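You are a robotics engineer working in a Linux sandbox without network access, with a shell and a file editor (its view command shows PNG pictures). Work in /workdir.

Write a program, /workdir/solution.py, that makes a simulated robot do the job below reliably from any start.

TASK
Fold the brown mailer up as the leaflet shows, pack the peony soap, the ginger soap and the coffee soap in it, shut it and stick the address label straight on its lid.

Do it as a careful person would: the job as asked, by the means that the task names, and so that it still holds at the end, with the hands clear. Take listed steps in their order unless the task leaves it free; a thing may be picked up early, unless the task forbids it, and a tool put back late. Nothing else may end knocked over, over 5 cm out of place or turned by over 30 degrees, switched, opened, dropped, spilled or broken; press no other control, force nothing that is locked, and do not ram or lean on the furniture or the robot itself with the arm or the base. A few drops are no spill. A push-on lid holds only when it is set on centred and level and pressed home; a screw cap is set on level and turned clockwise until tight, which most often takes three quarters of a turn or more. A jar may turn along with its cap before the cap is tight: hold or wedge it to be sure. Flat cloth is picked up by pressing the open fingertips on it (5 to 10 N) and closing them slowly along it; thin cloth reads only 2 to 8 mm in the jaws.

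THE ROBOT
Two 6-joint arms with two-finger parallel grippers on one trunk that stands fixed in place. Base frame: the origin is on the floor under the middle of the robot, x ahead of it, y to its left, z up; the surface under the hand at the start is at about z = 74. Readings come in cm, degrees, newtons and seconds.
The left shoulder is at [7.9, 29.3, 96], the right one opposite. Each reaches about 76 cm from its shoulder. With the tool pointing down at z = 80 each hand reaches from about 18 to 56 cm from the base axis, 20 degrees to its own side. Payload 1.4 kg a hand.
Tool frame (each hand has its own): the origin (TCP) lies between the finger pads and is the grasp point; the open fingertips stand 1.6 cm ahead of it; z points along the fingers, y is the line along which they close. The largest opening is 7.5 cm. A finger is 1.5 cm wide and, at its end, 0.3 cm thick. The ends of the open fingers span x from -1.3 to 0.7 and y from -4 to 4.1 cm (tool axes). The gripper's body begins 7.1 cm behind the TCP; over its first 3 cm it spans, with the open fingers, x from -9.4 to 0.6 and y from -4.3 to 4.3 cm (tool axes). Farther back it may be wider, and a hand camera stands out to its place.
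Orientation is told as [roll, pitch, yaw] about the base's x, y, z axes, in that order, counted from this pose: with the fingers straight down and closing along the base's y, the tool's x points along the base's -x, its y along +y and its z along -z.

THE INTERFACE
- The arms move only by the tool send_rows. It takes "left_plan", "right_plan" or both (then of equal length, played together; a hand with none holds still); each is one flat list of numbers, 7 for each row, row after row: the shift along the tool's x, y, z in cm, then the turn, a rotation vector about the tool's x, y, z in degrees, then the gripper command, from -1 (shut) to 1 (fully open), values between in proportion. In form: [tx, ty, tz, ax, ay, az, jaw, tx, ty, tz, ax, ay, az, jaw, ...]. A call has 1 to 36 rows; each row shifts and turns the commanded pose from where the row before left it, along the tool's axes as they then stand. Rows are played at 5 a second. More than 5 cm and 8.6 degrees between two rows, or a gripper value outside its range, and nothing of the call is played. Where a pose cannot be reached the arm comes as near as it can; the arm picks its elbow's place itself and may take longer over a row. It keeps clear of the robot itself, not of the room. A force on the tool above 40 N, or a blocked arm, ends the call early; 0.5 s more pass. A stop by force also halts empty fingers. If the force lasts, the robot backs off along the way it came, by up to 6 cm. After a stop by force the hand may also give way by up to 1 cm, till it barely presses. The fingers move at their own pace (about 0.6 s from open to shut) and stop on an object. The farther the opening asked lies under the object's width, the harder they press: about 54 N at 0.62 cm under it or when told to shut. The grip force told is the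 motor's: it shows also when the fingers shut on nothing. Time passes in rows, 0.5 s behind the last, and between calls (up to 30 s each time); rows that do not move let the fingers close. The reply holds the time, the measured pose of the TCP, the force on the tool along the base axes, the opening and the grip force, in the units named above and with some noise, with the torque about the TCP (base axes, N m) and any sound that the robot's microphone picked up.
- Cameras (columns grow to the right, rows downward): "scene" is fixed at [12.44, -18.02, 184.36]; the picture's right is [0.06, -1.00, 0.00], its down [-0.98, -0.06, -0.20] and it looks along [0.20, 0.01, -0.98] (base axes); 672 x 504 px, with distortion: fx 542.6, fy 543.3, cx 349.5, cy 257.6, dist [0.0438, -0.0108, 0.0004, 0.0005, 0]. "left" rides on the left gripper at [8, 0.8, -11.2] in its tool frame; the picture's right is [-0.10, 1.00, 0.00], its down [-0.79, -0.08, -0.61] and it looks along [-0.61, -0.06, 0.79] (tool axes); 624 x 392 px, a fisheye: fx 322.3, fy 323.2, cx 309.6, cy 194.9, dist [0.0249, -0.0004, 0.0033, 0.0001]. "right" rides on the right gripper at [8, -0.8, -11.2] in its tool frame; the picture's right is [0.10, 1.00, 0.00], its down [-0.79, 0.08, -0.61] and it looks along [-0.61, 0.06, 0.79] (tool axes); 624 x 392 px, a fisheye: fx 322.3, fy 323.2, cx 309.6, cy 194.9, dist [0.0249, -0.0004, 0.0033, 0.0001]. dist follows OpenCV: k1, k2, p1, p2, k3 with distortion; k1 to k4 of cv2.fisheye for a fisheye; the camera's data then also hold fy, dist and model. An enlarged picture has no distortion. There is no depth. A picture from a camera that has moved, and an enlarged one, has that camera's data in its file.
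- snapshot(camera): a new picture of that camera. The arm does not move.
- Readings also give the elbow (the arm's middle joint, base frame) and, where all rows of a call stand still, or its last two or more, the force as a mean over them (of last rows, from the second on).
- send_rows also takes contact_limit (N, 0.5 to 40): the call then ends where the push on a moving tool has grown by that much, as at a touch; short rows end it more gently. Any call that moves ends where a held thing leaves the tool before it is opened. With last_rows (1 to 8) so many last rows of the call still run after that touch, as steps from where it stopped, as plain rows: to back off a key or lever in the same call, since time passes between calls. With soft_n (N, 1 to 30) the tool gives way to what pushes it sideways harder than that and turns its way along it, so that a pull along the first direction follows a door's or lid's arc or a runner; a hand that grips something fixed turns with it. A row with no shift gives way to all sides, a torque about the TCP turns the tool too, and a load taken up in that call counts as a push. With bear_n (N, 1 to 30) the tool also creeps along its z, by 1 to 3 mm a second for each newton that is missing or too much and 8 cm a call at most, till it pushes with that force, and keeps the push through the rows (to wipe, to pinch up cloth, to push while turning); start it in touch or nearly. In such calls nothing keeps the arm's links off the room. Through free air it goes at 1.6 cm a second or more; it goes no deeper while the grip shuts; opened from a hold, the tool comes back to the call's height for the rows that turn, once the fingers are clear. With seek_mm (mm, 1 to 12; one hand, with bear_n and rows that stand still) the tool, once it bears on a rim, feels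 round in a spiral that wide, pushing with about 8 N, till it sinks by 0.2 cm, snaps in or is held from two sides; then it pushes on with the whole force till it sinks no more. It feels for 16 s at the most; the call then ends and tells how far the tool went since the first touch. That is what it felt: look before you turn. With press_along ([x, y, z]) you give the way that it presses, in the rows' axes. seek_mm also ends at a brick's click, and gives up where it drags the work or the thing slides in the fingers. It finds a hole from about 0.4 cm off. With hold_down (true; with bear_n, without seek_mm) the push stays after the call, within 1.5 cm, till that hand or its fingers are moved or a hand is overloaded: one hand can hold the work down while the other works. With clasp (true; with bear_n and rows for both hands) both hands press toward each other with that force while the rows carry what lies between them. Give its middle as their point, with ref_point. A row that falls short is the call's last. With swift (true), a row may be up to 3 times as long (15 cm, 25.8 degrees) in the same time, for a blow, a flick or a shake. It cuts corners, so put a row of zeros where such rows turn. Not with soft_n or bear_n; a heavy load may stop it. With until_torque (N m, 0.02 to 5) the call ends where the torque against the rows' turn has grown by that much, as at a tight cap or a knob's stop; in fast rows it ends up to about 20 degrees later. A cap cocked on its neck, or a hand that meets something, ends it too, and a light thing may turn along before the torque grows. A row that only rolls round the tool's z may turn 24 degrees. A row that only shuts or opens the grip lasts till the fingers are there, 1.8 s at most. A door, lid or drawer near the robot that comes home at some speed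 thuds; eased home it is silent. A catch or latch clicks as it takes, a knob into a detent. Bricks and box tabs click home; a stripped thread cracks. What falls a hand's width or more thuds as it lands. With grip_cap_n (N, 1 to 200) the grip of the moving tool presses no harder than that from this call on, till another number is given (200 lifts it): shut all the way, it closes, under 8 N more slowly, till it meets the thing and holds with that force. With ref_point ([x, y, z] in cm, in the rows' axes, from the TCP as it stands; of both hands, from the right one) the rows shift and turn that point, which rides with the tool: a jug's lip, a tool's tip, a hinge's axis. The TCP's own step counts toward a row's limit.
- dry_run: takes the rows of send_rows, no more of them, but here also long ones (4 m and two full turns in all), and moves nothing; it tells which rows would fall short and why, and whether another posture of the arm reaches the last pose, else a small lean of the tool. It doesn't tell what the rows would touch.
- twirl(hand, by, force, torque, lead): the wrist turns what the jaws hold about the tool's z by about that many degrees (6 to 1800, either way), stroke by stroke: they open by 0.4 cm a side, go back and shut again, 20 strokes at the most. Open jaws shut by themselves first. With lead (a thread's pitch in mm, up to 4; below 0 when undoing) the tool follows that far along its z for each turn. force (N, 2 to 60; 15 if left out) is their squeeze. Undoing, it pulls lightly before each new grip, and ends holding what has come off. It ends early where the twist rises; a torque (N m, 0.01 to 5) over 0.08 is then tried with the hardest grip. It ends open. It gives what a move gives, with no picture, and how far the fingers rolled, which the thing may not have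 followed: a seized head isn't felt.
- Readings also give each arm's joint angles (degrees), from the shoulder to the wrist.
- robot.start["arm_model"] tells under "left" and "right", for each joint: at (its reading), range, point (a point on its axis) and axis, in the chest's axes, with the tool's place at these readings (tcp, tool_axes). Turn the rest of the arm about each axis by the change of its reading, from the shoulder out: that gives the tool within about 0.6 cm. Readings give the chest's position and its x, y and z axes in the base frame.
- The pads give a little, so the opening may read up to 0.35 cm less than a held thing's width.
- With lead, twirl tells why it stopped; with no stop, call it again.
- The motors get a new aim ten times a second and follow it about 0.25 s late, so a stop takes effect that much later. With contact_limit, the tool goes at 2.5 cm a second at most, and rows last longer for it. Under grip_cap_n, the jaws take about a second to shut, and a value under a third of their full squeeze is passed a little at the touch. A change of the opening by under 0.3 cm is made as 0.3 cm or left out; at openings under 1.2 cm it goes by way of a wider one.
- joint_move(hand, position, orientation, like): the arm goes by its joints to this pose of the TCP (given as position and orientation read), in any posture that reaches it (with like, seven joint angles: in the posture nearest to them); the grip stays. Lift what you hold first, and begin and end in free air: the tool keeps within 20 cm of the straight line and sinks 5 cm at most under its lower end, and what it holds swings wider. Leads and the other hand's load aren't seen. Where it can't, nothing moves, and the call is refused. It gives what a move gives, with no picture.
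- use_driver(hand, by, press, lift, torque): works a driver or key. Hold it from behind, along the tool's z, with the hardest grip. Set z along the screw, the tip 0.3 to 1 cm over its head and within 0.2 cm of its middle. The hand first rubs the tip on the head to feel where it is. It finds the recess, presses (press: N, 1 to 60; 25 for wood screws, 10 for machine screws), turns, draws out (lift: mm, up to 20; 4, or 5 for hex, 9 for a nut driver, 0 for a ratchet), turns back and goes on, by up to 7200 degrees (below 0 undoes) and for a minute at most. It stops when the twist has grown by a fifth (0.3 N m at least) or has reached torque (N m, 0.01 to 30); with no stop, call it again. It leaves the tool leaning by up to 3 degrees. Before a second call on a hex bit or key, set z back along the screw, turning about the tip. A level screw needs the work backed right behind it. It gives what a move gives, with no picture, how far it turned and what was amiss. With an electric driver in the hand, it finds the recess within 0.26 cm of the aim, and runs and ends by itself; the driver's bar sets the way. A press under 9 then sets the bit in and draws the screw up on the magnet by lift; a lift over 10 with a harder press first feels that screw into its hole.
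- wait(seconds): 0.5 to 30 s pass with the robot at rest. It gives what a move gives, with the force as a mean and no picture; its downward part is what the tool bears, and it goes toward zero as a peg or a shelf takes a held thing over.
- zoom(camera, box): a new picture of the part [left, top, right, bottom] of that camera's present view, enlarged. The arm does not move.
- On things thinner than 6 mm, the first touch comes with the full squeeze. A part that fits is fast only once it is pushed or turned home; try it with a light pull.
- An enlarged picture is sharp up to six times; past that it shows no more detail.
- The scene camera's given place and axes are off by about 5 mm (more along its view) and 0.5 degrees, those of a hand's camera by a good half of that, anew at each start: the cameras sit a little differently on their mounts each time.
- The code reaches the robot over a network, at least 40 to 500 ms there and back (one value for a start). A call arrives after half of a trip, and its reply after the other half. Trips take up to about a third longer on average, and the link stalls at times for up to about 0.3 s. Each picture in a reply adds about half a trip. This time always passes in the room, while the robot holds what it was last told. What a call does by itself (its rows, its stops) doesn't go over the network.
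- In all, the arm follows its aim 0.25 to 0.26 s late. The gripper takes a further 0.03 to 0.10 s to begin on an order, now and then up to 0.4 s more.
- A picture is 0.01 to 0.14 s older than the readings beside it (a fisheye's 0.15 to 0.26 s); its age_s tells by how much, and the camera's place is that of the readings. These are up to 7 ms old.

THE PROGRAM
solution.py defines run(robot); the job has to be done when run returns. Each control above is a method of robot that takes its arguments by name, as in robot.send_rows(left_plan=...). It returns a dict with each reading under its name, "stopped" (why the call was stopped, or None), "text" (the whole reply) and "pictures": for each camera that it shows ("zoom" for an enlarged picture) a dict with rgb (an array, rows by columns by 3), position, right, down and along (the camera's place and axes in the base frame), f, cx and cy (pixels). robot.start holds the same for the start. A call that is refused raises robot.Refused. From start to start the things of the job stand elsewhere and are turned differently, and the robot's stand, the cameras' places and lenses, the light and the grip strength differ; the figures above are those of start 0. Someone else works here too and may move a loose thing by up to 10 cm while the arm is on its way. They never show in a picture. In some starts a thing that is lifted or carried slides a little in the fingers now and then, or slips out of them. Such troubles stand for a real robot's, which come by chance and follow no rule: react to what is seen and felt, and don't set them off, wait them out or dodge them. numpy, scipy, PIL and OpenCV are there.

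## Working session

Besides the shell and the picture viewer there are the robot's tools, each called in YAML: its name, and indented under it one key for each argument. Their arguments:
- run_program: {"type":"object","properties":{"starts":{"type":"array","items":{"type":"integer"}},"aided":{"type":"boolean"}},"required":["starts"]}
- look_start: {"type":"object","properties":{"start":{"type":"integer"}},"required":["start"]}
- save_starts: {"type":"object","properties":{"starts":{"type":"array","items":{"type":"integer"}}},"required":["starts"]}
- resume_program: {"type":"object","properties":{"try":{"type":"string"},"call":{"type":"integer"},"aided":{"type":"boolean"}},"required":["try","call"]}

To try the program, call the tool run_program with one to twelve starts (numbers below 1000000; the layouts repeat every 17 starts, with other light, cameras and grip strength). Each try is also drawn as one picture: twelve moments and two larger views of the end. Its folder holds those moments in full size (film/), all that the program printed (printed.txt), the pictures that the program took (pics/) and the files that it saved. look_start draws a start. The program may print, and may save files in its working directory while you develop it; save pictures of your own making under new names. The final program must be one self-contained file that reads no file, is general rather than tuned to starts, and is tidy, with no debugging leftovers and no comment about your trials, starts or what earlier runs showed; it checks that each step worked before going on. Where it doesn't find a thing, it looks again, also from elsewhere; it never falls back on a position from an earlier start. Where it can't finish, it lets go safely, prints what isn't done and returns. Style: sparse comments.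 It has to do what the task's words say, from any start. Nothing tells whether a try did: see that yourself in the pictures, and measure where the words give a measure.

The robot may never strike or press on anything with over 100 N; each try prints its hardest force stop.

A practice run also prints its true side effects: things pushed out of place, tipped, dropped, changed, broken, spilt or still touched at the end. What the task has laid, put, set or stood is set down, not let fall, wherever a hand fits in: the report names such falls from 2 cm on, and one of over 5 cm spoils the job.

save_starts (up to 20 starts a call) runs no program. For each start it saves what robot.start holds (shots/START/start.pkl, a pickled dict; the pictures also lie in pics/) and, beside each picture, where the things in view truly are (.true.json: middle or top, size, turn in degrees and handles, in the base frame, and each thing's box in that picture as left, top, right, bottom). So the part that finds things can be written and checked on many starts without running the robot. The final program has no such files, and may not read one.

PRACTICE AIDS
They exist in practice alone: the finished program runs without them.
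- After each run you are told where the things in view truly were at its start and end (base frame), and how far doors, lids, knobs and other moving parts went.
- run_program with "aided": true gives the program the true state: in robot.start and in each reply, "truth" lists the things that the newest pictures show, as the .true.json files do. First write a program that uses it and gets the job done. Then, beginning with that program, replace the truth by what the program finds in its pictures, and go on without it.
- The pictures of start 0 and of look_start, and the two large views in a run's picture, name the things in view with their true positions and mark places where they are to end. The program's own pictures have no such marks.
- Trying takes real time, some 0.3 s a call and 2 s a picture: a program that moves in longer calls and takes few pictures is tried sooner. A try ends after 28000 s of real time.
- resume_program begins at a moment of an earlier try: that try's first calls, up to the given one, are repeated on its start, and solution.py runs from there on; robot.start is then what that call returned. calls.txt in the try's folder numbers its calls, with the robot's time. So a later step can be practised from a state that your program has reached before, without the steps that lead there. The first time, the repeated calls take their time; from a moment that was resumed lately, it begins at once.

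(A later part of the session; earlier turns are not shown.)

```bash
cd /workdir; wc -l src/*.py; cat src/l_shut.py; cat src/m_label.py; cat src/y_main.py
```

```text
   137 src/a_geom.py
    55 src/b_camera.py
   330 src/c_robot.py
   144 src/d_mailer.py
   288 src/e_track.py
   137 src/f_find.py
    59 src/g_room.py
   209 src/h_job.py
   164 src/i_move.py
   223 src/j_soap.py
   372 src/k_fold.py
   185 src/l_shut.py
    78 src/m_label.py
    20 src/y_main.py
  2401 total


UPRIGHT = {"back": 90}


def on_wing(angle, opening, torque=0.0, force=0.0):
    """The step that has a wing of the upright lid between the fingers."""
    crease = apply(fold(UPRIGHT)["lid"], (18.4, WING_Y, CARD / 2))
    T = turn_about(crease, EZ, angle) @ touch(crease + 2.2 * EY + 0.5 * EZ, tilted(-90, 55, -90)).T
    return Step(T, opening, force * EX, apply(inv(T), crease), torque * EZ)


def astride_wing(angle, rest, away=0.0, camera_up=False):
    """The step with one finger behind the lid and the tip of the other on a wing's outer face."""
    wing = fold({**UPRIGHT, "left wing": angle})["left wing"]
    tip = apply(wing, (19.8 - 0.8 * camera_up, WING_Y + 3.4, -0.1 - away))
    opening = HALF_X + CARD / 2 + np.interp(angle, (118, 150), (1.4, -0.1)) - tip[0] - 0.12
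    push = wing[:3, 2] * (0, 1, 0) * resistance("wing", angle, rest) / 3.6
    return touch(tip, tilted(90, 54, -90) if camera_up else tilted(-90, 62, -90), max(0.0, opening), 1 if camera_up else -1, push)


TURNING = touch((1, 19, 16), tilted(0, 52, -90), 4)


def holding(job, hand, force=(0, 0, 0)):
    """The step in which a hand stays shut where it is and exerts a force."""
    return Step(job.step(hand).T, 0, force)


def fold_wing(job, hand, camera_up):
    """Turns a wing in by a pinch, then squeezes it flat on the lid, which the other hand holds."""
    job.move({hand: [backed(on_wing(0, 3.5), 5), on_wing(0, 3.5)]}, speed=10, rest=1)
    job.arms.settle(hand)
    job.arms.grip({hand: 0})
    rest = set_by(122)
    turn = [(a, resistance("wing", a, 0)) for a in sweep(0, 132, 7)]
    turn += [(a, resistance("wing", a, rest)) for a in sweep(122, rest, 8)]
    job.move({hand: [on_wing(a, 0, torque, torque / 19.5) for a, torque in turn],
              OTHER[hand]: [holding(job, OTHER[hand], (-torque / 19.5, 0, -8)) for _, torque in turn]})
    S(job, 'turned')
    free, start = on_wing(rest, 3.0), astride_wing(rest, rest, 0.8, camera_up)
    job.move({hand: [free, free, backed(free, 6)]}, speed=12)
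    job.move({hand: [TURNING] * camera_up + [lifted(start, 3 * EY + 3 * EZ)]}, rest=1)
    job.move({hand: start}, speed=10, rest=1)
    job.arms.settle(hand)
    S(job, 'start', HANDS, -1)
    arc = [astride_wing(a, rest, 0, camera_up) for a in sweep(rest, 178, 7)]
    job.move({hand: arc, OTHER[hand]: [holding(job, OTHER[hand], step.load[:3] - 8 * EZ) for step in arc]}, rest=2)
    S(job, 'swept', HANDS, -1)


def fold_wings(job):
    """Bends both wings right over, so that they stay square to the lid. The right hand goes on holding the lid, clear of the tuck flap."""
    job.travel(both(backed(on_wing(0, 3.5), 6)), height=15)
    across = lifted(astride_wing(178, 178), 1.8 * EY, 3.5)
    job.move({"right": across}, speed=10, rest=1)
    job.arms.settle("right")
    job.arms.grip({"right": 0})
    fold_wing(job, "left", False)
    job.move({"left": holding(job, "left"), "right": [holding(job, "right"), across]})
    fold_wing(job, "right", True)
    job.move({"right": holding(job, "right", -8 * EZ), "left": off_wing(False)}, speed=12)
    job.track.expect({"left wing": 102, "right wing": 172}, 2)


def off_wing(camera_up):
    clear = astride_wing(88, 92, 1.0, camera_up)
    path = [astride_wing(a, 92, 0, camera_up) for a in sweep(170, 90, 10)] + [clear, lifted(clear, 3 * EY + 2 * EZ)]
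    return path + [TURNING] * camera_up + [touch((3, 14, 19), tilted(-90, 48, -90), 5)]


def on_tuck(angle, opening, rest=None):
    """The step that has the tuck flap of the upright lid between the fingers."""
    crease = apply(fold(UPRIGHT)["lid"], (TUCK_X, 0.5, CARD / 2))
    T = turn_about(crease, -EY, angle) @ touch(crease + 1.8 * EZ, tilted(-90, 42, -90)).T
    if rest is None:
        return Step(T, opening)
    torque = resistance("tuck", angle, rest)
    return Step(T, opening, (0, 0, -4), apply(inv(T), crease), -torque * EY)


def start_tuck(job, hand):
    """Bends the tuck flap forward by a pinch, as far as the wrist goes."""
    turns = [a for a in sweep(0, 80, 2) if job.margin(hand, on_tuck(a, 0)) > 15]
    start = on_tuck(0, 5)
    job.travel({hand: lifted(start, 12 * EY + EZ)}, height=18)
    job.move({hand: start}, speed=12, rest=1)
    job.arms.settle(hand)
    job.arms.grip({hand: 0})
    job.move({hand: [on_tuck(a, 0, 0) for a in (0, *sweep(0, turns[-1], 6))]}, rest=1)
    S(job, 'turned', [hand])
    rest = set_by(turns[-1] - 4)
    free = on_tuck(rest, 3.5)
    job.move({hand: [on_tuck(a, 0, rest) for a in sweep(turns[-1], rest, 8)] + [free, free, backed(free, 7.5)]}, speed=12)
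    job.track.expect({"tuck": rest, "lid": 0}, 5)


def astride_corner(lid, tuck, lean, slack=0.0, away=0.0, force=(0, 0, 0)):
    """The step with one fingertip on the tuck flap and the other behind the lid, either side of their crease."""
    frames = fold({**UPRIGHT, "lid": lid, "tuck": tuck})
    tip = apply(frames["tuck"], (TUCK_X + 3.6, 1, -0.1 - away))
    opening = apply(inv(frames["lid"]), tip)[2] / cos(lid - lean) - 0.12 + slack
    return touch(tip, rot(EY, -lean) @ tilted(-90, 40, -90), opening, -1, force)


def on_lid(lid, lean, opening, press):
    tip = apply(fold({**UPRIGHT, "lid": lid})["lid"], (TUCK_X - 3.3, 1, 0))
    return touch(tip, rot(EY, -lean) @ tilted(-90, 40, -90), opening, 1, -press * EZ)


def behind_box(push=0.0):
    return touch((HALF_X + 0.5, 1.5, 4.5), rot(EZ, -10) @ rot(EY, 14) @ tilted(-90, 50, -90), 5, -1, -push * EX)


def take_corner(job, hand):
    """Squeezes the tuck flap in, with the other finger behind the lid. Returns whether it is bent far enough."""
    job.move({hand: lifted(astride_corner(0, 40, 5, 2.5, 1.4), 3 * EZ + 6 * EY, OPEN)}, speed=12, rest=2)
    job.glance(hand, moved=(0.8, 2.5), shapes=[{"tuck": a} for a in np.arange(10, 80, 3)])
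    rest, lid, bent = job.angles["tuck"], job.angles["lid"], 116
    start = astride_corner(lid, rest, 5, 2.5, 1.4)
    job.move({hand: [lifted(start, 2 * EZ + 2 * EY), start]}, speed=10, rest=1)
    job.arms.settle(hand)
    S(job, 'start', [hand], -1)
    for part in np.array_split(sweep(rest, bent, 5), 3):
        arc = [astride_corner(lid + t / 30, t, np.interp(t, (rest, 100), (5, -12)), np.interp(t, (95, bent), (2, 0)),
                              force=vec(-cos(min(t, 90)), 0, -sin(t)) * resistance("tuck", t, rest) / 4.2) for t in part]
        job.move({hand: arc, OTHER[hand]: [holding(job, OTHER[hand], (-step.load[0], 0, -4)) for step in arc]}, rest=1)
        S(job, f't{part[-1]:.0f}', HANDS, -1)
    job.glance(hand, shapes=[{"tuck": a} for a in np.arange(40, 135, 3)])
    return job.angles["tuck"] > 100


def lower_lid(job, hand):
    """Brings the tuck flap down inside the front wall and presses the lid home."""
    def lowered(a):
        radial, ahead = vec(-sin(a + 18), 0, cos(a + 18)), vec(-cos(a + 18), 0, -sin(a + 18))
        force = np.interp(a, (4, 15), (1, 2.3)) * ahead - np.interp(a, (22, 50), (7, 6)) * radial
        return astride_corner(a, 116, max(-12, a - 34), np.interp(a, (15, 30), (0, -0.3)), force=force)

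    other = OTHER[hand]
    job.move({other: off_wing(True)}, speed=14)
    S(job, 'corner', [hand], -1)
    job.move({hand: [lowered(a) for a in sweep(6, 28, 4)]})
    job.move({other: [touch((8.5, 15, 14), tilted(-90, 50, -90), 5, -1), lifted(behind_box(), vec(2, 6, 2)), lifted(behind_box(), EX), behind_box()]}, speed=15, rest=1)
    S(job, 'stop', [other])
    for part in (sweep(28, 44, 4), sweep(48, 56, 4), sweep(60, 66, 4)):
        arc = [lowered(a) for a in part]
        job.move({hand: arc, other: [behind_box(max(0, step.load[0] - 1)) for step in arc]})
        S(job, f'low{part[-1]:.0f}', HANDS, -1)
    job.move({hand: [on_lid(70, 25, 5.4, 4), on_lid(72, 15, 6.8, 5)], other: [behind_box(), lifted(behind_box(), 1.5 * EX)]}, rest=1)
    S(job, 'opened', [hand], 1)
    job.move({hand: [on_lid(a, 12, 7.2, 7) for a in sweep(76, 90, 4)] + [on_lid(92, 12, 7.2, 12)]}, rest=2)
    S(job, 'pressed', [hand], 1)
    job.move({hand: [on_lid(90, 12, 7.2, 3), lifted(on_lid(90, 12, 7.2, 0), 7 * EZ)]}, speed=10)


class Shut(Task):
    """Folds the wings and the tuck flap and shuts the lid."""

    shape, trouble, tries = BOX, "the lid is not shut", 1

    def keys(self, way):
        wings = [backed(on_wing(0, 3.5), 6), on_wing(0, 0), on_wing(125, 0), astride_wing(178, 60)]
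        right = [behind_box(), astride_wing(60, 60, 0.8, True), astride_wing(178, 60, 0, True)]
        tuck = [on_tuck(0, 0), on_tuck(80, 0), astride_corner(0, 39, 5), astride_corner(4, 116, -12), astride_corner(66, 116, 32)]
        return [(h, step) for h in HANDS for step in wings] + [("left", step) for step in tuck] + [("right", step) for step in right]

    def done(self, job):
        return job.shut

    def attempt(self, job, way):
        oversee(job)
        fold_wings(job)
        start_tuck(job, "left")
        ckpt(job, [], 'tuck')
        if not any(take_corner(job, "left") for _ in range(3)):
            raise Failed("the tuck flap would not bend")
        ckpt(job, [], 'corner')
        lower_lid(job, "left")
        job.move({"right": lifted(behind_box(), vec(1, 10, 10))}, speed=15)
        job.travel(both(lifted(OVERSEE, 2 * EZ)), height=13)
        job.track.expect({"left wing": 100, "right wing": 100}, 1)
        job.track.may_have_moved(1.5, 4)
        job.look(*HANDS, shapes=[{"lid": 91, "tuck": 88}] + [{"lid": a, "tuck": 55} for a in (35, 45, 55, 65, 75)])
        job.shut = job.angles["lid"] > 85


ON_LID = pose((0, -1, 6.9))
SHUT = {**BOX, "lid": 90, "tuck": 90, "left wing": 90, "right wing": 90}


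def on_label(back=0.0, opening=0.0, up=0.0):
    """The step that has the label's near left corner between the fingers, in the label's frame."""
    R = rot(EZ, 32) @ tilted(0, 66, -90)
    return touch(vec(-1.9, 2.3, up) - back * unit(R[:, 2] * (1, 1, 0)), R, opening)


def on_stuck_label(x, y, opening, force=0.0):
    return touch((x, y, 0), tilted(90, 20, 90), opening, force=-force * EZ)


def take_label(job):
    """Peels the label off its feeder. Returns False where it is to be tried anew."""
    job.arms.move({"right": touch((34, -52, 100), tilted(20, 30, 0), OPEN)})
    job.arms.move({"left": [lifted(on_label(11, 3.8), vec(3, 10, 10)), on_label(6, 3.8, 4)]}, job.label, rest=3)
    for step, spread in ((on_label(3.5, 3.8, 1.4), vec(2, 2, 0.5, 1.5, 1.5, 8)), (on_label(3, 3.8, -0.2), vec(1, 1, 0.5, 1.5, 1.5, 3))):
        T, share = fit_label(job.picture("left"), job.label, spread)
        S(job, f'label {twist_between(job.label, T)} {share:.2f}', [])
        if share < 0.4:
            return False
        job.label = T
        job.arms.move({"left": step}, job.label, speed=7, rest=2)
        job.arms.settle("left")
    job.arms.move({"left": on_label(0, 3.8, -0.2)}, job.label, speed=6, rest=1)
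    job.arms.grip({"left": 0})
    job.arms.move({"left": [on_label(0, 0, 1), on_label(0.3, 0, 2.5), on_label(1, 0, 5)]}, job.label, speed=4)
    job.arms.move({"left": on_label(1, 0, 9)}, job.label, speed=8)
    return True


def stick_label(job):
    """Lays the label on the lid, far end first, and holds it down while the finger under it comes out."""
    frame = job.place @ ON_LID
    job.arms.move({"left": on_label(-1, 0, 9)}, frame, speed=15)
    job.arms.move({"right": lifted(on_stuck_label(1, -9, 3.5), 9 * EZ)}, frame, rest=2)
    job.look("right")
    frame = job.place @ ON_LID
    arc = [on_label(-0.8 * (8.3 - np.sqrt(8.3 ** 2 - min(up, 4.3) ** 2)), 0, up) for up in (5.5, 4, 2.5, 1.5, 0.7)]
    job.arms.move({"left": arc[0]}, frame, speed=8, rest=1)
    job.arms.settle("left")
    job.arms.move({"left": arc}, frame, speed=3, rest=2)
    press = on_stuck_label(0.3, -2.5, 3.2, 6)
    job.arms.move({"right": [lifted(press, 3 * EZ), lifted(press, 0.7 * EZ)]}, frame, speed=8, rest=1)
    job.arms.move({"right": [lifted(press, 0), press]}, frame, rest=2)
    job.arms.move({"left": [on_label(0, 1.4, 1.3)] * 3 + [on_label(4, 1.4, 1.3)]}, frame, speed=3, rest=1)
    job.arms.move({"left": [on_label(7, 1.4, 6), lifted(on_label(10, OPEN, 12), 8 * EY)]}, frame, speed=14)
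    dabs = [lifted(press, EZ)]
    for y in (-3.4, -0.8, 1.4, 3.4):
        dab = on_stuck_label(0, y, 3.8, 6)
        dabs += [lifted(dab, 1.3 * EZ), lifted(dab, 0), dab, dab, lifted(dab, 0), lifted(dab, 1.3 * EZ)]
    job.arms.move({"right": dabs + [lifted(dabs[-1], 4 * EZ)]}, frame, speed=6)


class Label(Task):
    shape, trouble, tries, movable = SHUT, "the label is not on the lid", 3, False

    def keys(self, way):
        return [("left", on_label(0, 0, up).placed(ON_LID)) for up in (1.5, 9)] + [
            ("right", on_stuck_label(0, y, 3.8).placed(ON_LID).mirrored(-1)) for y in (-3.4, 3.4)]

    def ease(self, job, where):
        hand = np.vstack([apply(job.label @ step.T, hand_points("left", 3)) for step in (on_label(0, 3), on_label(3, 3, 1.4))])
        seen_from_box = np.einsum("nij,kj->nki", np.linalg.inv(on_table(*where.T))[:, :3], np.column_stack([hand, np.ones(len(hand))]))
        return np.minimum(super().ease(job, where), 8 * box_blocks(np.eye(4))[0].distance(seen_from_box).min(axis=1) + 2)

    def done(self, job):
        return job.labelled

    def attempt(self, job, way):
        if take_label(job):
            stick_label(job)
            oversee(job)
            job.labelled = True


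def all_tasks():
    tasks = [pry_front()] + [pry(side) for side in HANDS for pry in (pry_back_ear, pry_side)] + [stand_front()]
    tasks += [TurnInFrontEar(side) for side in HANDS] + [stand_back_ear(side) for side in HANDS]
    return tasks + [FirstSide(), SecondSide()] + [Pack(kind) for kind in SOAPS] + [Shut(), Label()]


def work(job, tasks):
    """Tries the first task that isn't done, till none is left."""
    while todo := [task for task in tasks if not task.done(job)]:
        task = todo[0]
        if task.tries == 0:
            raise Failed(task.trouble)
        task.tries -= 1
        make_room(job, todo)
        way = task.way(job, spot_of(job.place))
        S(job, f'* {task.trouble} way {[w is way for w in task.ways].index(True)} ease {task.ease(job, spot_of(job.place)[None]).max():.0f} at {spot_of(job.place)}', [])
        task.attempt(job, way)
        ckpt(job, tasks, task)
```

```bash
cd /workdir; cat src/a_geom.py src/c_robot.py
```

```text
import re

import cv2
import numpy as np
from scipy import ndimage, optimize, spatial
from scipy.spatial.transform import Rotation

HANDS = ("left", "right")
SIDE = {"left": 1.0, "right": -1.0}
OTHER = {"left": "right", "right": "left"}
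TOOL_DOWN = np.diag([-1.0, 1.0, -1.0])
EX, EY, EZ = np.eye(3)
TABLE = 74.0
OPEN = 7.5


class Failed(Exception):
    pass


def vec(*a):
    return np.array(a, float)


def norm(v):
    return np.linalg.norm(v, axis=-1)


def unit(v):
    v = np.asarray(v, float)
    return v / np.maximum(norm(v), 1e-12)[..., None]


def dot(a, b):
    return np.sum(a * b, axis=-1)


def sin(a):
    return np.sin(np.radians(a))


def cos(a):
    return np.cos(np.radians(a))


def atan2(y, x):
    return np.degrees(np.arctan2(y, x))


def wrap(a, period=360.0):
    return (a + period / 2) % period - period / 2


def from_rotvec(v):
    return cv2.Rodrigues(np.radians(np.asarray(v, float)))[0]


def rot(axis, angle):
    return from_rotvec(unit(axis) * angle)


def rotvec(R):
    return Rotation.from_matrix(R).as_rotvec(degrees=True)


def pose(p=(0, 0, 0), R=None):
    T = np.eye(4)
    T[:3, 3] = p
    if R is not None:
        T[:3, :3] = R
    return T


def inv(T):
    return pose(-T[:3, :3].T @ T[:3, 3], T[:3, :3].T)


def apply(T, P):
    return np.asarray(P, float) @ T[:3, :3].T + T[:3, 3]


def turn_about(point, axis, angle):
    R = rot(axis, angle)
    return pose(point - R @ np.asarray(point, float), R)


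def shifted(T, d):
    return pose(T[:3, 3] + d, T[:3, :3])


def nudged(T, twist):
    """T shifted and turned about its own origin, along the base axes."""
    return pose(T[:3, 3] + twist[:3], from_rotvec(twist[3:]) @ T[:3, :3])


def twist_between(A, B):
    return np.r_[B[:3, 3] - A[:3, 3], rotvec(B[:3, :3] @ A[:3, :3].T)]


def blend(A, B, s):
    return nudged(A, s * twist_between(A, B))


def gap(A, B):
    return norm(twist_between(A, B).reshape(2, 3))


def heading(T):
    return atan2(T[1, 0], T[0, 0])


def on_table(x, y, turn):
    """The frame of one place on the table, or of many."""
    T = np.zeros(np.shape(x) + (4, 4)) + pose(TABLE * EZ)
    T[..., 0, 0] = T[..., 1, 1] = cos(turn)
    T[..., 1, 0], T[..., 0, 1], T[..., 0, 3], T[..., 1, 3] = sin(turn), -sin(turn), x, y
    return T


def spot_of(T):
    return vec(T[0, 3], T[1, 3], heading(T))


def spots(*ranges):
    """All combinations of the values in some ranges, each given as (first, last, step)."""
    axes = [np.arange(first, last + 1e-6, step) for first, last, step in ranges]
    return np.stack(np.meshgrid(*axes, indexing="ij"), -1).reshape(-1, len(ranges))


def spots_round(spot, far, step, turn, turn_step):
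    return spot + spots((-far, far, step), (-far, far, step), (-turn, turn, turn_step))


def laid_at(where, points):
    """Points of a thing, for each of many spots (x, y, turn) that it may lie at."""
    T = on_table(*np.moveaxis(where, -1, 0))
    return np.asarray(points, float) @ np.swapaxes(T[..., :3, :3], -1, -2) + T[..., None, :3, 3]


class Kinematics:
    """Closed-form inverse kinematics of one arm, from the robot's own arm model."""

    def __init__(self, model, chest):
        keep = [0, 1, 3, 4, 5, 6]
        self.q0 = np.array(model["at"])[keep]
        self.range = np.array(model["range"])[keep]
        self.point = np.array(model["point"])[keep] + chest
        self.axis = unit(np.array(model["axis"])[keep])
        u, _, v = np.linalg.svd(np.array(model["tool_axes"]).T)
        self.tool0 = pose(np.array(model["tcp"]) + chest, u @ v)
        p, a = self.point, self.axis
        wrist = p[4] + a[4] * ((p[5] - p[4]) @ a[4])
        self.wrist_in_tool = apply(inv(self.tool0), wrist)
        self.shoulder = vec(norm((p[1] - p[0])[:2]), p[1][2])
        self.length = norm(np.cross(np.diff([p[1], p[2], p[3], wrist], axis=0), a[1]))
        probe = vec(0, 20, 90, 40, 90, 0)
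        self.zero = self.angles(self.tool(probe))[0]
        self.sign = np.sign(wrap(self.angles(self.tool(probe + 1))[0] - self.zero))
        self.zero -= self.sign * probe

    def frames(self, q):
        T, out = np.eye(4), []
        for p, a, d in zip(self.point, self.axis, q - self.q0):
            T = T @ turn_about(p, a, d)
            out.append(T)
        return np.array(out)

    def tool(self, q):
        return self.frames(q)[-1] @ self.tool0

    def joints(self, q):
        """A point on each joint's axis, the axes, and the tool's pose."""
        F = self.frames(q)
        R = F[:, :3, :3]
        return dot(R, self.point[:, None]) + F[:, :3, 3], dot(R, self.axis[:, None]), F[-1] @ self.tool0

    def angles(self, T):
        """The angles between the links for one or many tool poses, and the reach that is left."""
        x, y, z = (T[..., :3, k] for k in range(3))
        w = T[..., :3, :3] @ self.wrist_in_tool + T[..., :3, 3] - self.point[0] * (1, 1, 0)
        radial = unit(w * (1, 1, 0))
        lateral = radial @ ((0, 1, 0), (-1, 0, 0), (0, 0, 0))
        slope = atan2(z[..., 2], dot(z, radial))
        a, b, c = self.length
        out, up = dot(w, radial) - c * cos(slope) - self.shoulder[0], w[..., 2] - c * sin(slope) - self.shoulder[1]
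        span = np.hypot(out, up)
        upper, lower = (np.degrees(np.arccos(np.clip((u * u + span * span - v * v) / (2 * u * span), -1, 1)))
                        for u, v in ((a, b), (b, a)))
        line = atan2(up, out)
        across = sin(slope)[..., None] * radial - cos(slope)[..., None] * EZ
        return np.stack([atan2(w[..., 1], w[..., 0]), line + upper, -upper - lower, slope - line + lower,
                         np.degrees(np.arcsin(dot(z, lateral))), atan2(dot(across, y), dot(across, x))], -1), a + b - span

    def solve(self, T):
        angles, slack = self.angles(T)
        middle = self.range.mean(axis=1)
        return middle + wrap(self.sign * (angles - self.zero) - middle), slack

    def margin(self, T, offsets=0.0):
        """Degrees to the nearest joint limit; below zero the pose is out of reach."""
        q, slack = self.solve(T)
        q = q - offsets
        return np.minimum(np.minimum(q - self.range[:, 0], self.range[:, 1] - q).min(axis=-1), 10 * (slack - 0.5))


def read_pose(reply, hand):
    R = Rotation.from_euler("xyz", reply[hand + "_orientation"], degrees=True).as_matrix()
    return pose(reply[hand + "_position"], R @ TOOL_DOWN)


def screw(axis, point, origin):
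    """Twist about origin of a one-degree turn about each given line."""
    axis = np.atleast_2d(axis)
    return np.hstack([np.radians(np.cross(axis, origin - point)), axis]).T


def slide(direction):
    direction = np.atleast_2d(direction)
    return np.hstack([direction, 0 * direction]).T


class Step:
    """A pose of the hand, its opening, and the force and torque (N cm) that it is to exert at a point of it."""

    def __init__(self, T, opening=None, force=(0, 0, 0), point=(0.3, 0, 1.6), torque=(0, 0, 0)):
        self.T, self.opening = T, opening
        self.load = np.r_[force, np.cross(T[:3, :3] @ point, force) + torque].astype(float)

    def placed(self, frame, opening=None):
        step = Step(frame @ self.T, opening if self.opening is None else self.opening)
        step.load = (self.load.reshape(2, 3) @ frame[:3, :3].T).ravel()
        return step

    def mirrored(self, side):
        M = np.diag([1.0, side, 1.0, 1.0])
        step = Step(M @ self.T @ M, self.opening)
        step.load = self.load * (1, side, 1, side, 1, side)
        return step

    def toward(self, other, s):
        step = Step(blend(self.T, other.T, s), self.opening + s * (other.opening - self.opening))
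        step.load = self.load + s * (other.load - self.load)
        return step


def as_steps(path):
    return [g if isinstance(g, Step) else Step(g) for g in (path if isinstance(path, list) else [path])]


class Arm:
    """One arm: where it truly is, given its readings, and what to command to get it somewhere."""

    LAG = vec(0.32, 1.1, 0.87, 0.75, 0.6, 0.63)
    BIAS = vec(0, -0.13, -0.2, -0.1, 0, 0)
    STIFFNESS = vec(140, 140, 140, 17.5, 17.5, 17.5)
    PLAY = vec(0.22, 0.08, 0.06, 0.0, 0.08, 0.1)
    # Joint offsets, sag, link lengths, base shift, tool shift, passing error, camera mount.
    SPREAD = np.r_[1.3, 2.0, 2.5, 2.5, 2.0, 3.0, [0.7] * 3, [0.2] * 3, [0.5] * 3, [0.1] * 3,
                   [0.07] * 3, [0.15] * 3, [0.17] * 3, [0.2] * 3]
    PASSING, MOUNT = slice(18, 24), slice(24, 30)

    def __init__(self, name, start):
        self.name = name
        self.kin = Kinematics(start["arm_model"][name], np.array(start["chest position"]))
        self.error = np.zeros(len(self.SPREAD))
        self.aim = self.read = read_pose(start, name)
        self.eye = inv(self.read) @ Camera(start["pictures"][name]).T
        self.q = self.want = self.kin.solve(self.read)[0]
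        self.way = np.zeros(6)
        self.trim = np.zeros((2, 6))
        self.step = Step(self.read, OPEN)
        self.width = OPEN
        self.force = np.zeros(3)

    def model(self, q, way, with_slopes=False):
        e = self.error
        points, axes, T = self.kin.joints(q)
        load = np.cross(apply(T, (-3, 0, -10)) - points[1:4], -EZ) @ axes[1] / 30
        points, axes, T = self.kin.joints(q + e[:6] + np.r_[0, e[6:9] * load, 0, 0] - self.PLAY * way)
        shifts = slide(np.vstack([unit(np.diff(points[1:5], axis=0)), np.eye(3), T[:3, :3].T]))
        true = nudged(T, shifts @ e[9:18] + e[self.PASSING])
        if not with_slopes:
            return true
        turns = screw(axes, points, T[:3, 3])
        return true, np.hstack([turns, turns[:, 1:4] * load, shifts, np.eye(6)])

    def camera_pose(self, q):
        """The hand camera's true pose, and how its twist depends on the arm's errors."""
        T, slopes = self.model(q, self.push(), True)
        C = T @ nudged(self.eye, self.error[self.MOUNT])
        carry = np.hstack([slide(np.eye(3)), screw(np.eye(3), T[:3, 3], C[:3, 3])])
        return C, np.hstack([carry @ slopes, np.kron(np.eye(2), T[:3, :3])])

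    def push(self):
        return np.tanh((self.kin.solve(self.aim)[0] - self.q) / 0.3)

    @property
    def goal(self):
        return self.step.T

    @property
    def at(self):
        return self.model(self.q, self.push())

    def update(self, reply):
        self.read = read_pose(reply, self.name)
        self.q = self.kin.solve(self.read)[0]
        self.width = reply[self.name + "_width"]
        self.force = np.array(reply[self.name + "_wrist_force"])

    def reading_for(self, T, way):
        guess = T
        for _ in range(3):
            q = self.kin.solve(guess)[0]
            guess = guess @ inv(self.model(q, way)) @ T
        return guess

    def margin(self, T):
        return self.kin.margin(T, self.error[:6]) if T.ndim > 2 else self.kin.margin(self.reading_for(T, 0.0))

    def rows(self, steps):
        """Commanded poses for steps; each joint is led by what its friction and its load hold it back."""
        out, want, way = [], self.want, self.way
        for step in steps:
            q = self.kin.solve(self.reading_for(step.T, 0.0))[0]
            loaded = q + step.load @ self.jacobian(q) / self.STIFFNESS
            way = np.clip(way + (loaded - want) / 0.15, -1, 1)
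            self.trim = self.trim * np.exp(-np.abs(loaded - want) / 6)
            want = loaded
            led = np.clip(loaded + self.lead(q, way), *(self.kin.range + (0.3, -0.3)).T)
            out.append((self.kin.tool(led), step, want, way))
        return out

    def jacobian(self, q):
        points, axes, T = self.kin.joints(q)
        return np.hstack([np.cross(axes, T[:3, 3] - points), axes]).T

    def exerted(self, point=(0.3, 0, 1.6)):
        """The force at a point of the hand that best explains how far the joints are held back."""
        J = self.jacobian(self.q)
        J = J[:3] + np.cross(J[3:].T, self.read[:3, :3] @ point).T
        behind = self.kin.solve(self.aim)[0] - self.q - self.BIAS - 0.7 * self.LAG * self.way
        return np.linalg.lstsq((J / self.STIFFNESS / self.LAG).T, behind / self.LAG, rcond=None)[0]

    def lead(self, q, way):
        points, axes, T = self.kin.joints(q)
        lever = np.abs(np.cross(apply(T, (-3, 0, -10)) - points, EZ) @ axes[1])
        lag = self.LAG + self.PLAY + (0, 0.033 * (lever[1] - 35), 0, 0.02 * lever[3], 0, 0)
        return way * (lag + np.where(way > 0, *self.trim)) + self.BIAS

    def miss(self):
        tips = [apply(T, [(0, 4, 1.6), (0, -4, 1.6)]) for T in (self.goal, self.at)]
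        return norm(tips[0] - tips[1]).max()

    def correct(self):
        """Adds to each joint's lead what it fell short by in free air, or turns a joint round that went well past."""
        short = self.kin.solve(self.reading_for(self.goal, 0.0))[0] - (self.q - self.PLAY * self.push())
        self.way = self.way.copy()
        for j, size in enumerate((0.2, 0.2, 0.25, 0.4, 0.4, 0.8)):
            if abs(self.way[j]) > 0.99 and self.way[j] * short[j] > 0:
                self.trim[int(short[j] < 0), j] += 0.8 * abs(short[j])
            elif abs(short[j]) > size:
                self.way[j] = np.sign(short[j])
                self.trim[int(short[j] < 0), j] = -0.15
        self.trim = np.clip(self.trim, -0.8, 0.8)

    def let_be(self):
        self.aim, self.want, self.way = self.read, self.q, np.zeros(6)
        self.step = Step(self.at, self.step.opening)


class Arms:
    """Turns paths of true hand poses into rows and keeps track of what was commanded."""

    def __init__(self, robot):
        self.robot = robot
        self.reply = robot.start
        self.arm = {h: Arm(h, robot.start) for h in HANDS}
        self.sounds = ""

    def __getitem__(self, hand):
        return self.arm[hand]

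    def note(self, reply):
        self.reply = reply
        self.sounds += " ".join(line for line in reply["text"].splitlines() if line.startswith("heard"))
        for arm in self.arm.values():
            arm.update(reply)

    def play(self, steps, **options):
        """Plays steps for one or both hands. Returns False where the call ended early."""
        rows = {h: self[h].rows(s) for h, s in steps.items()}
        fine, last = [], {h: self[h].aim for h in rows}
        for row in zip(*rows.values()):
            far = np.max([gap(last[h], r[0]) for h, r in zip(rows, row)], axis=0)
            n = int(max(1, np.ceil(far[0] / 4.9), np.ceil(far[1] / 8.5)))
            fine += [{h: (blend(last[h], r[0], (i + 1) / n), *r[1:]) for h, r in zip(rows, row)} for i in range(n)]
            last = {h: r[0] for h, r in zip(rows, row)}
        for first in range(0, len(fine), 36):
            part, plans = fine[first:first + 36], {}
            for h in rows:
                aims = [self[h].aim] + [row[h][0] for row in part]
                plans[h + "_plan"] = []
                for before, after, row in zip(aims, aims[1:], part):
                    change = inv(before) @ after
                    jaw = np.clip(2 * row[h][1].opening / OPEN - 1, -1, 1)
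                    plans[h + "_plan"] += [round(float(x), 4) for x in (*change[:3, 3], *rotvec(change[:3, :3]), jaw)]
            reply = self.robot.send_rows(**plans, **options)
            ended = re.search(r"(?:as far as the arm can:|stopped in) row (\d+)", reply["text"])
            for h, row in part[min(int(ended.group(1)), len(part)) - 1 if ended else -1].items():
                self[h].aim, self[h].step, self[h].want, self[h].way = row
            self.note(reply)
            if "now the measured one" in reply["text"]:
                idle = {h: self[h].step for h in HANDS if h not in rows}
                for arm in self.arm.values():
                    arm.let_be()
                if "left the tool" in reply["text"]:
                    left = fine[first + min(int(ended.group(1)), len(part)) - 1:]
                    return self.play({h: [idle[h] if h in idle else row[h][1] for row in left] for h in HANDS}, **options)
                if idle:
                    self.play({h: [step] * 2 for h, step in idle.items()})
            for hand in re.findall(r"(left|right) hand out of reach", reply["text"]):
                self.anchor(hand)
            if ended or reply["stopped"]:
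                return False
        return True

    def anchor(self, hand):
        """Makes the commanded pose known again after the arm has fallen short of it."""
        self[hand].let_be()
        position, orientation, joints = (self.reply[f"{hand}_{name}"] for name in ("position", "orientation", "joint angles"))
        try:
            self.note(self.robot.joint_move(hand=hand, position=position, orientation=orientation, like=joints))
        except self.robot.Refused:
            pass

    def move(self, paths, frame=np.eye(4), speed=20.0, spin=40.0, rest=0, **options):
        """Moves hands in step through lists of steps or plain poses, given in a frame."""
        paths = {h: as_steps(p) for h, p in paths.items()}
        last = {h: self[h].step for h in paths}
        steps = {h: [] for h in paths}
        for k in range(max(map(len, paths.values()))):
            goals = {h: p[min(k, len(p) - 1)].placed(frame, last[h].opening) for h, p in paths.items()}
            far = np.max([gap(last[h].T, goals[h].T) for h in paths], axis=0)
            n = int(max(1, np.ceil(5 * far[0] / speed - 0.05), np.ceil(5 * far[1] / spin - 0.05)))
            for h in paths:
                steps[h] += [last[h].toward(goals[h], (i + 1) / n) for i in range(n)]
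            last = goals
        return self.play({h: s + s[-1:] * rest for h, s in steps.items()}, **options)

    def settle(self, *hands, within=0.3):
        for _ in range(2):
            off = [h for h in hands if self[h].miss() > within]
            if not off:
                break
            for h in off:
                self[h].correct()
            self.play({h: [self[h].step] * 2 for h in off})

    def grip(self, openings, **options):
        steps = {h: self[h].step.placed(np.eye(4)) for h in openings}
        for h, opening in openings.items():
            steps[h].opening = opening
        self.play({h: [step] for h, step in steps.items()}, **options)

    def wait(self, seconds):
        self.note(self.robot.wait(seconds=seconds))
```

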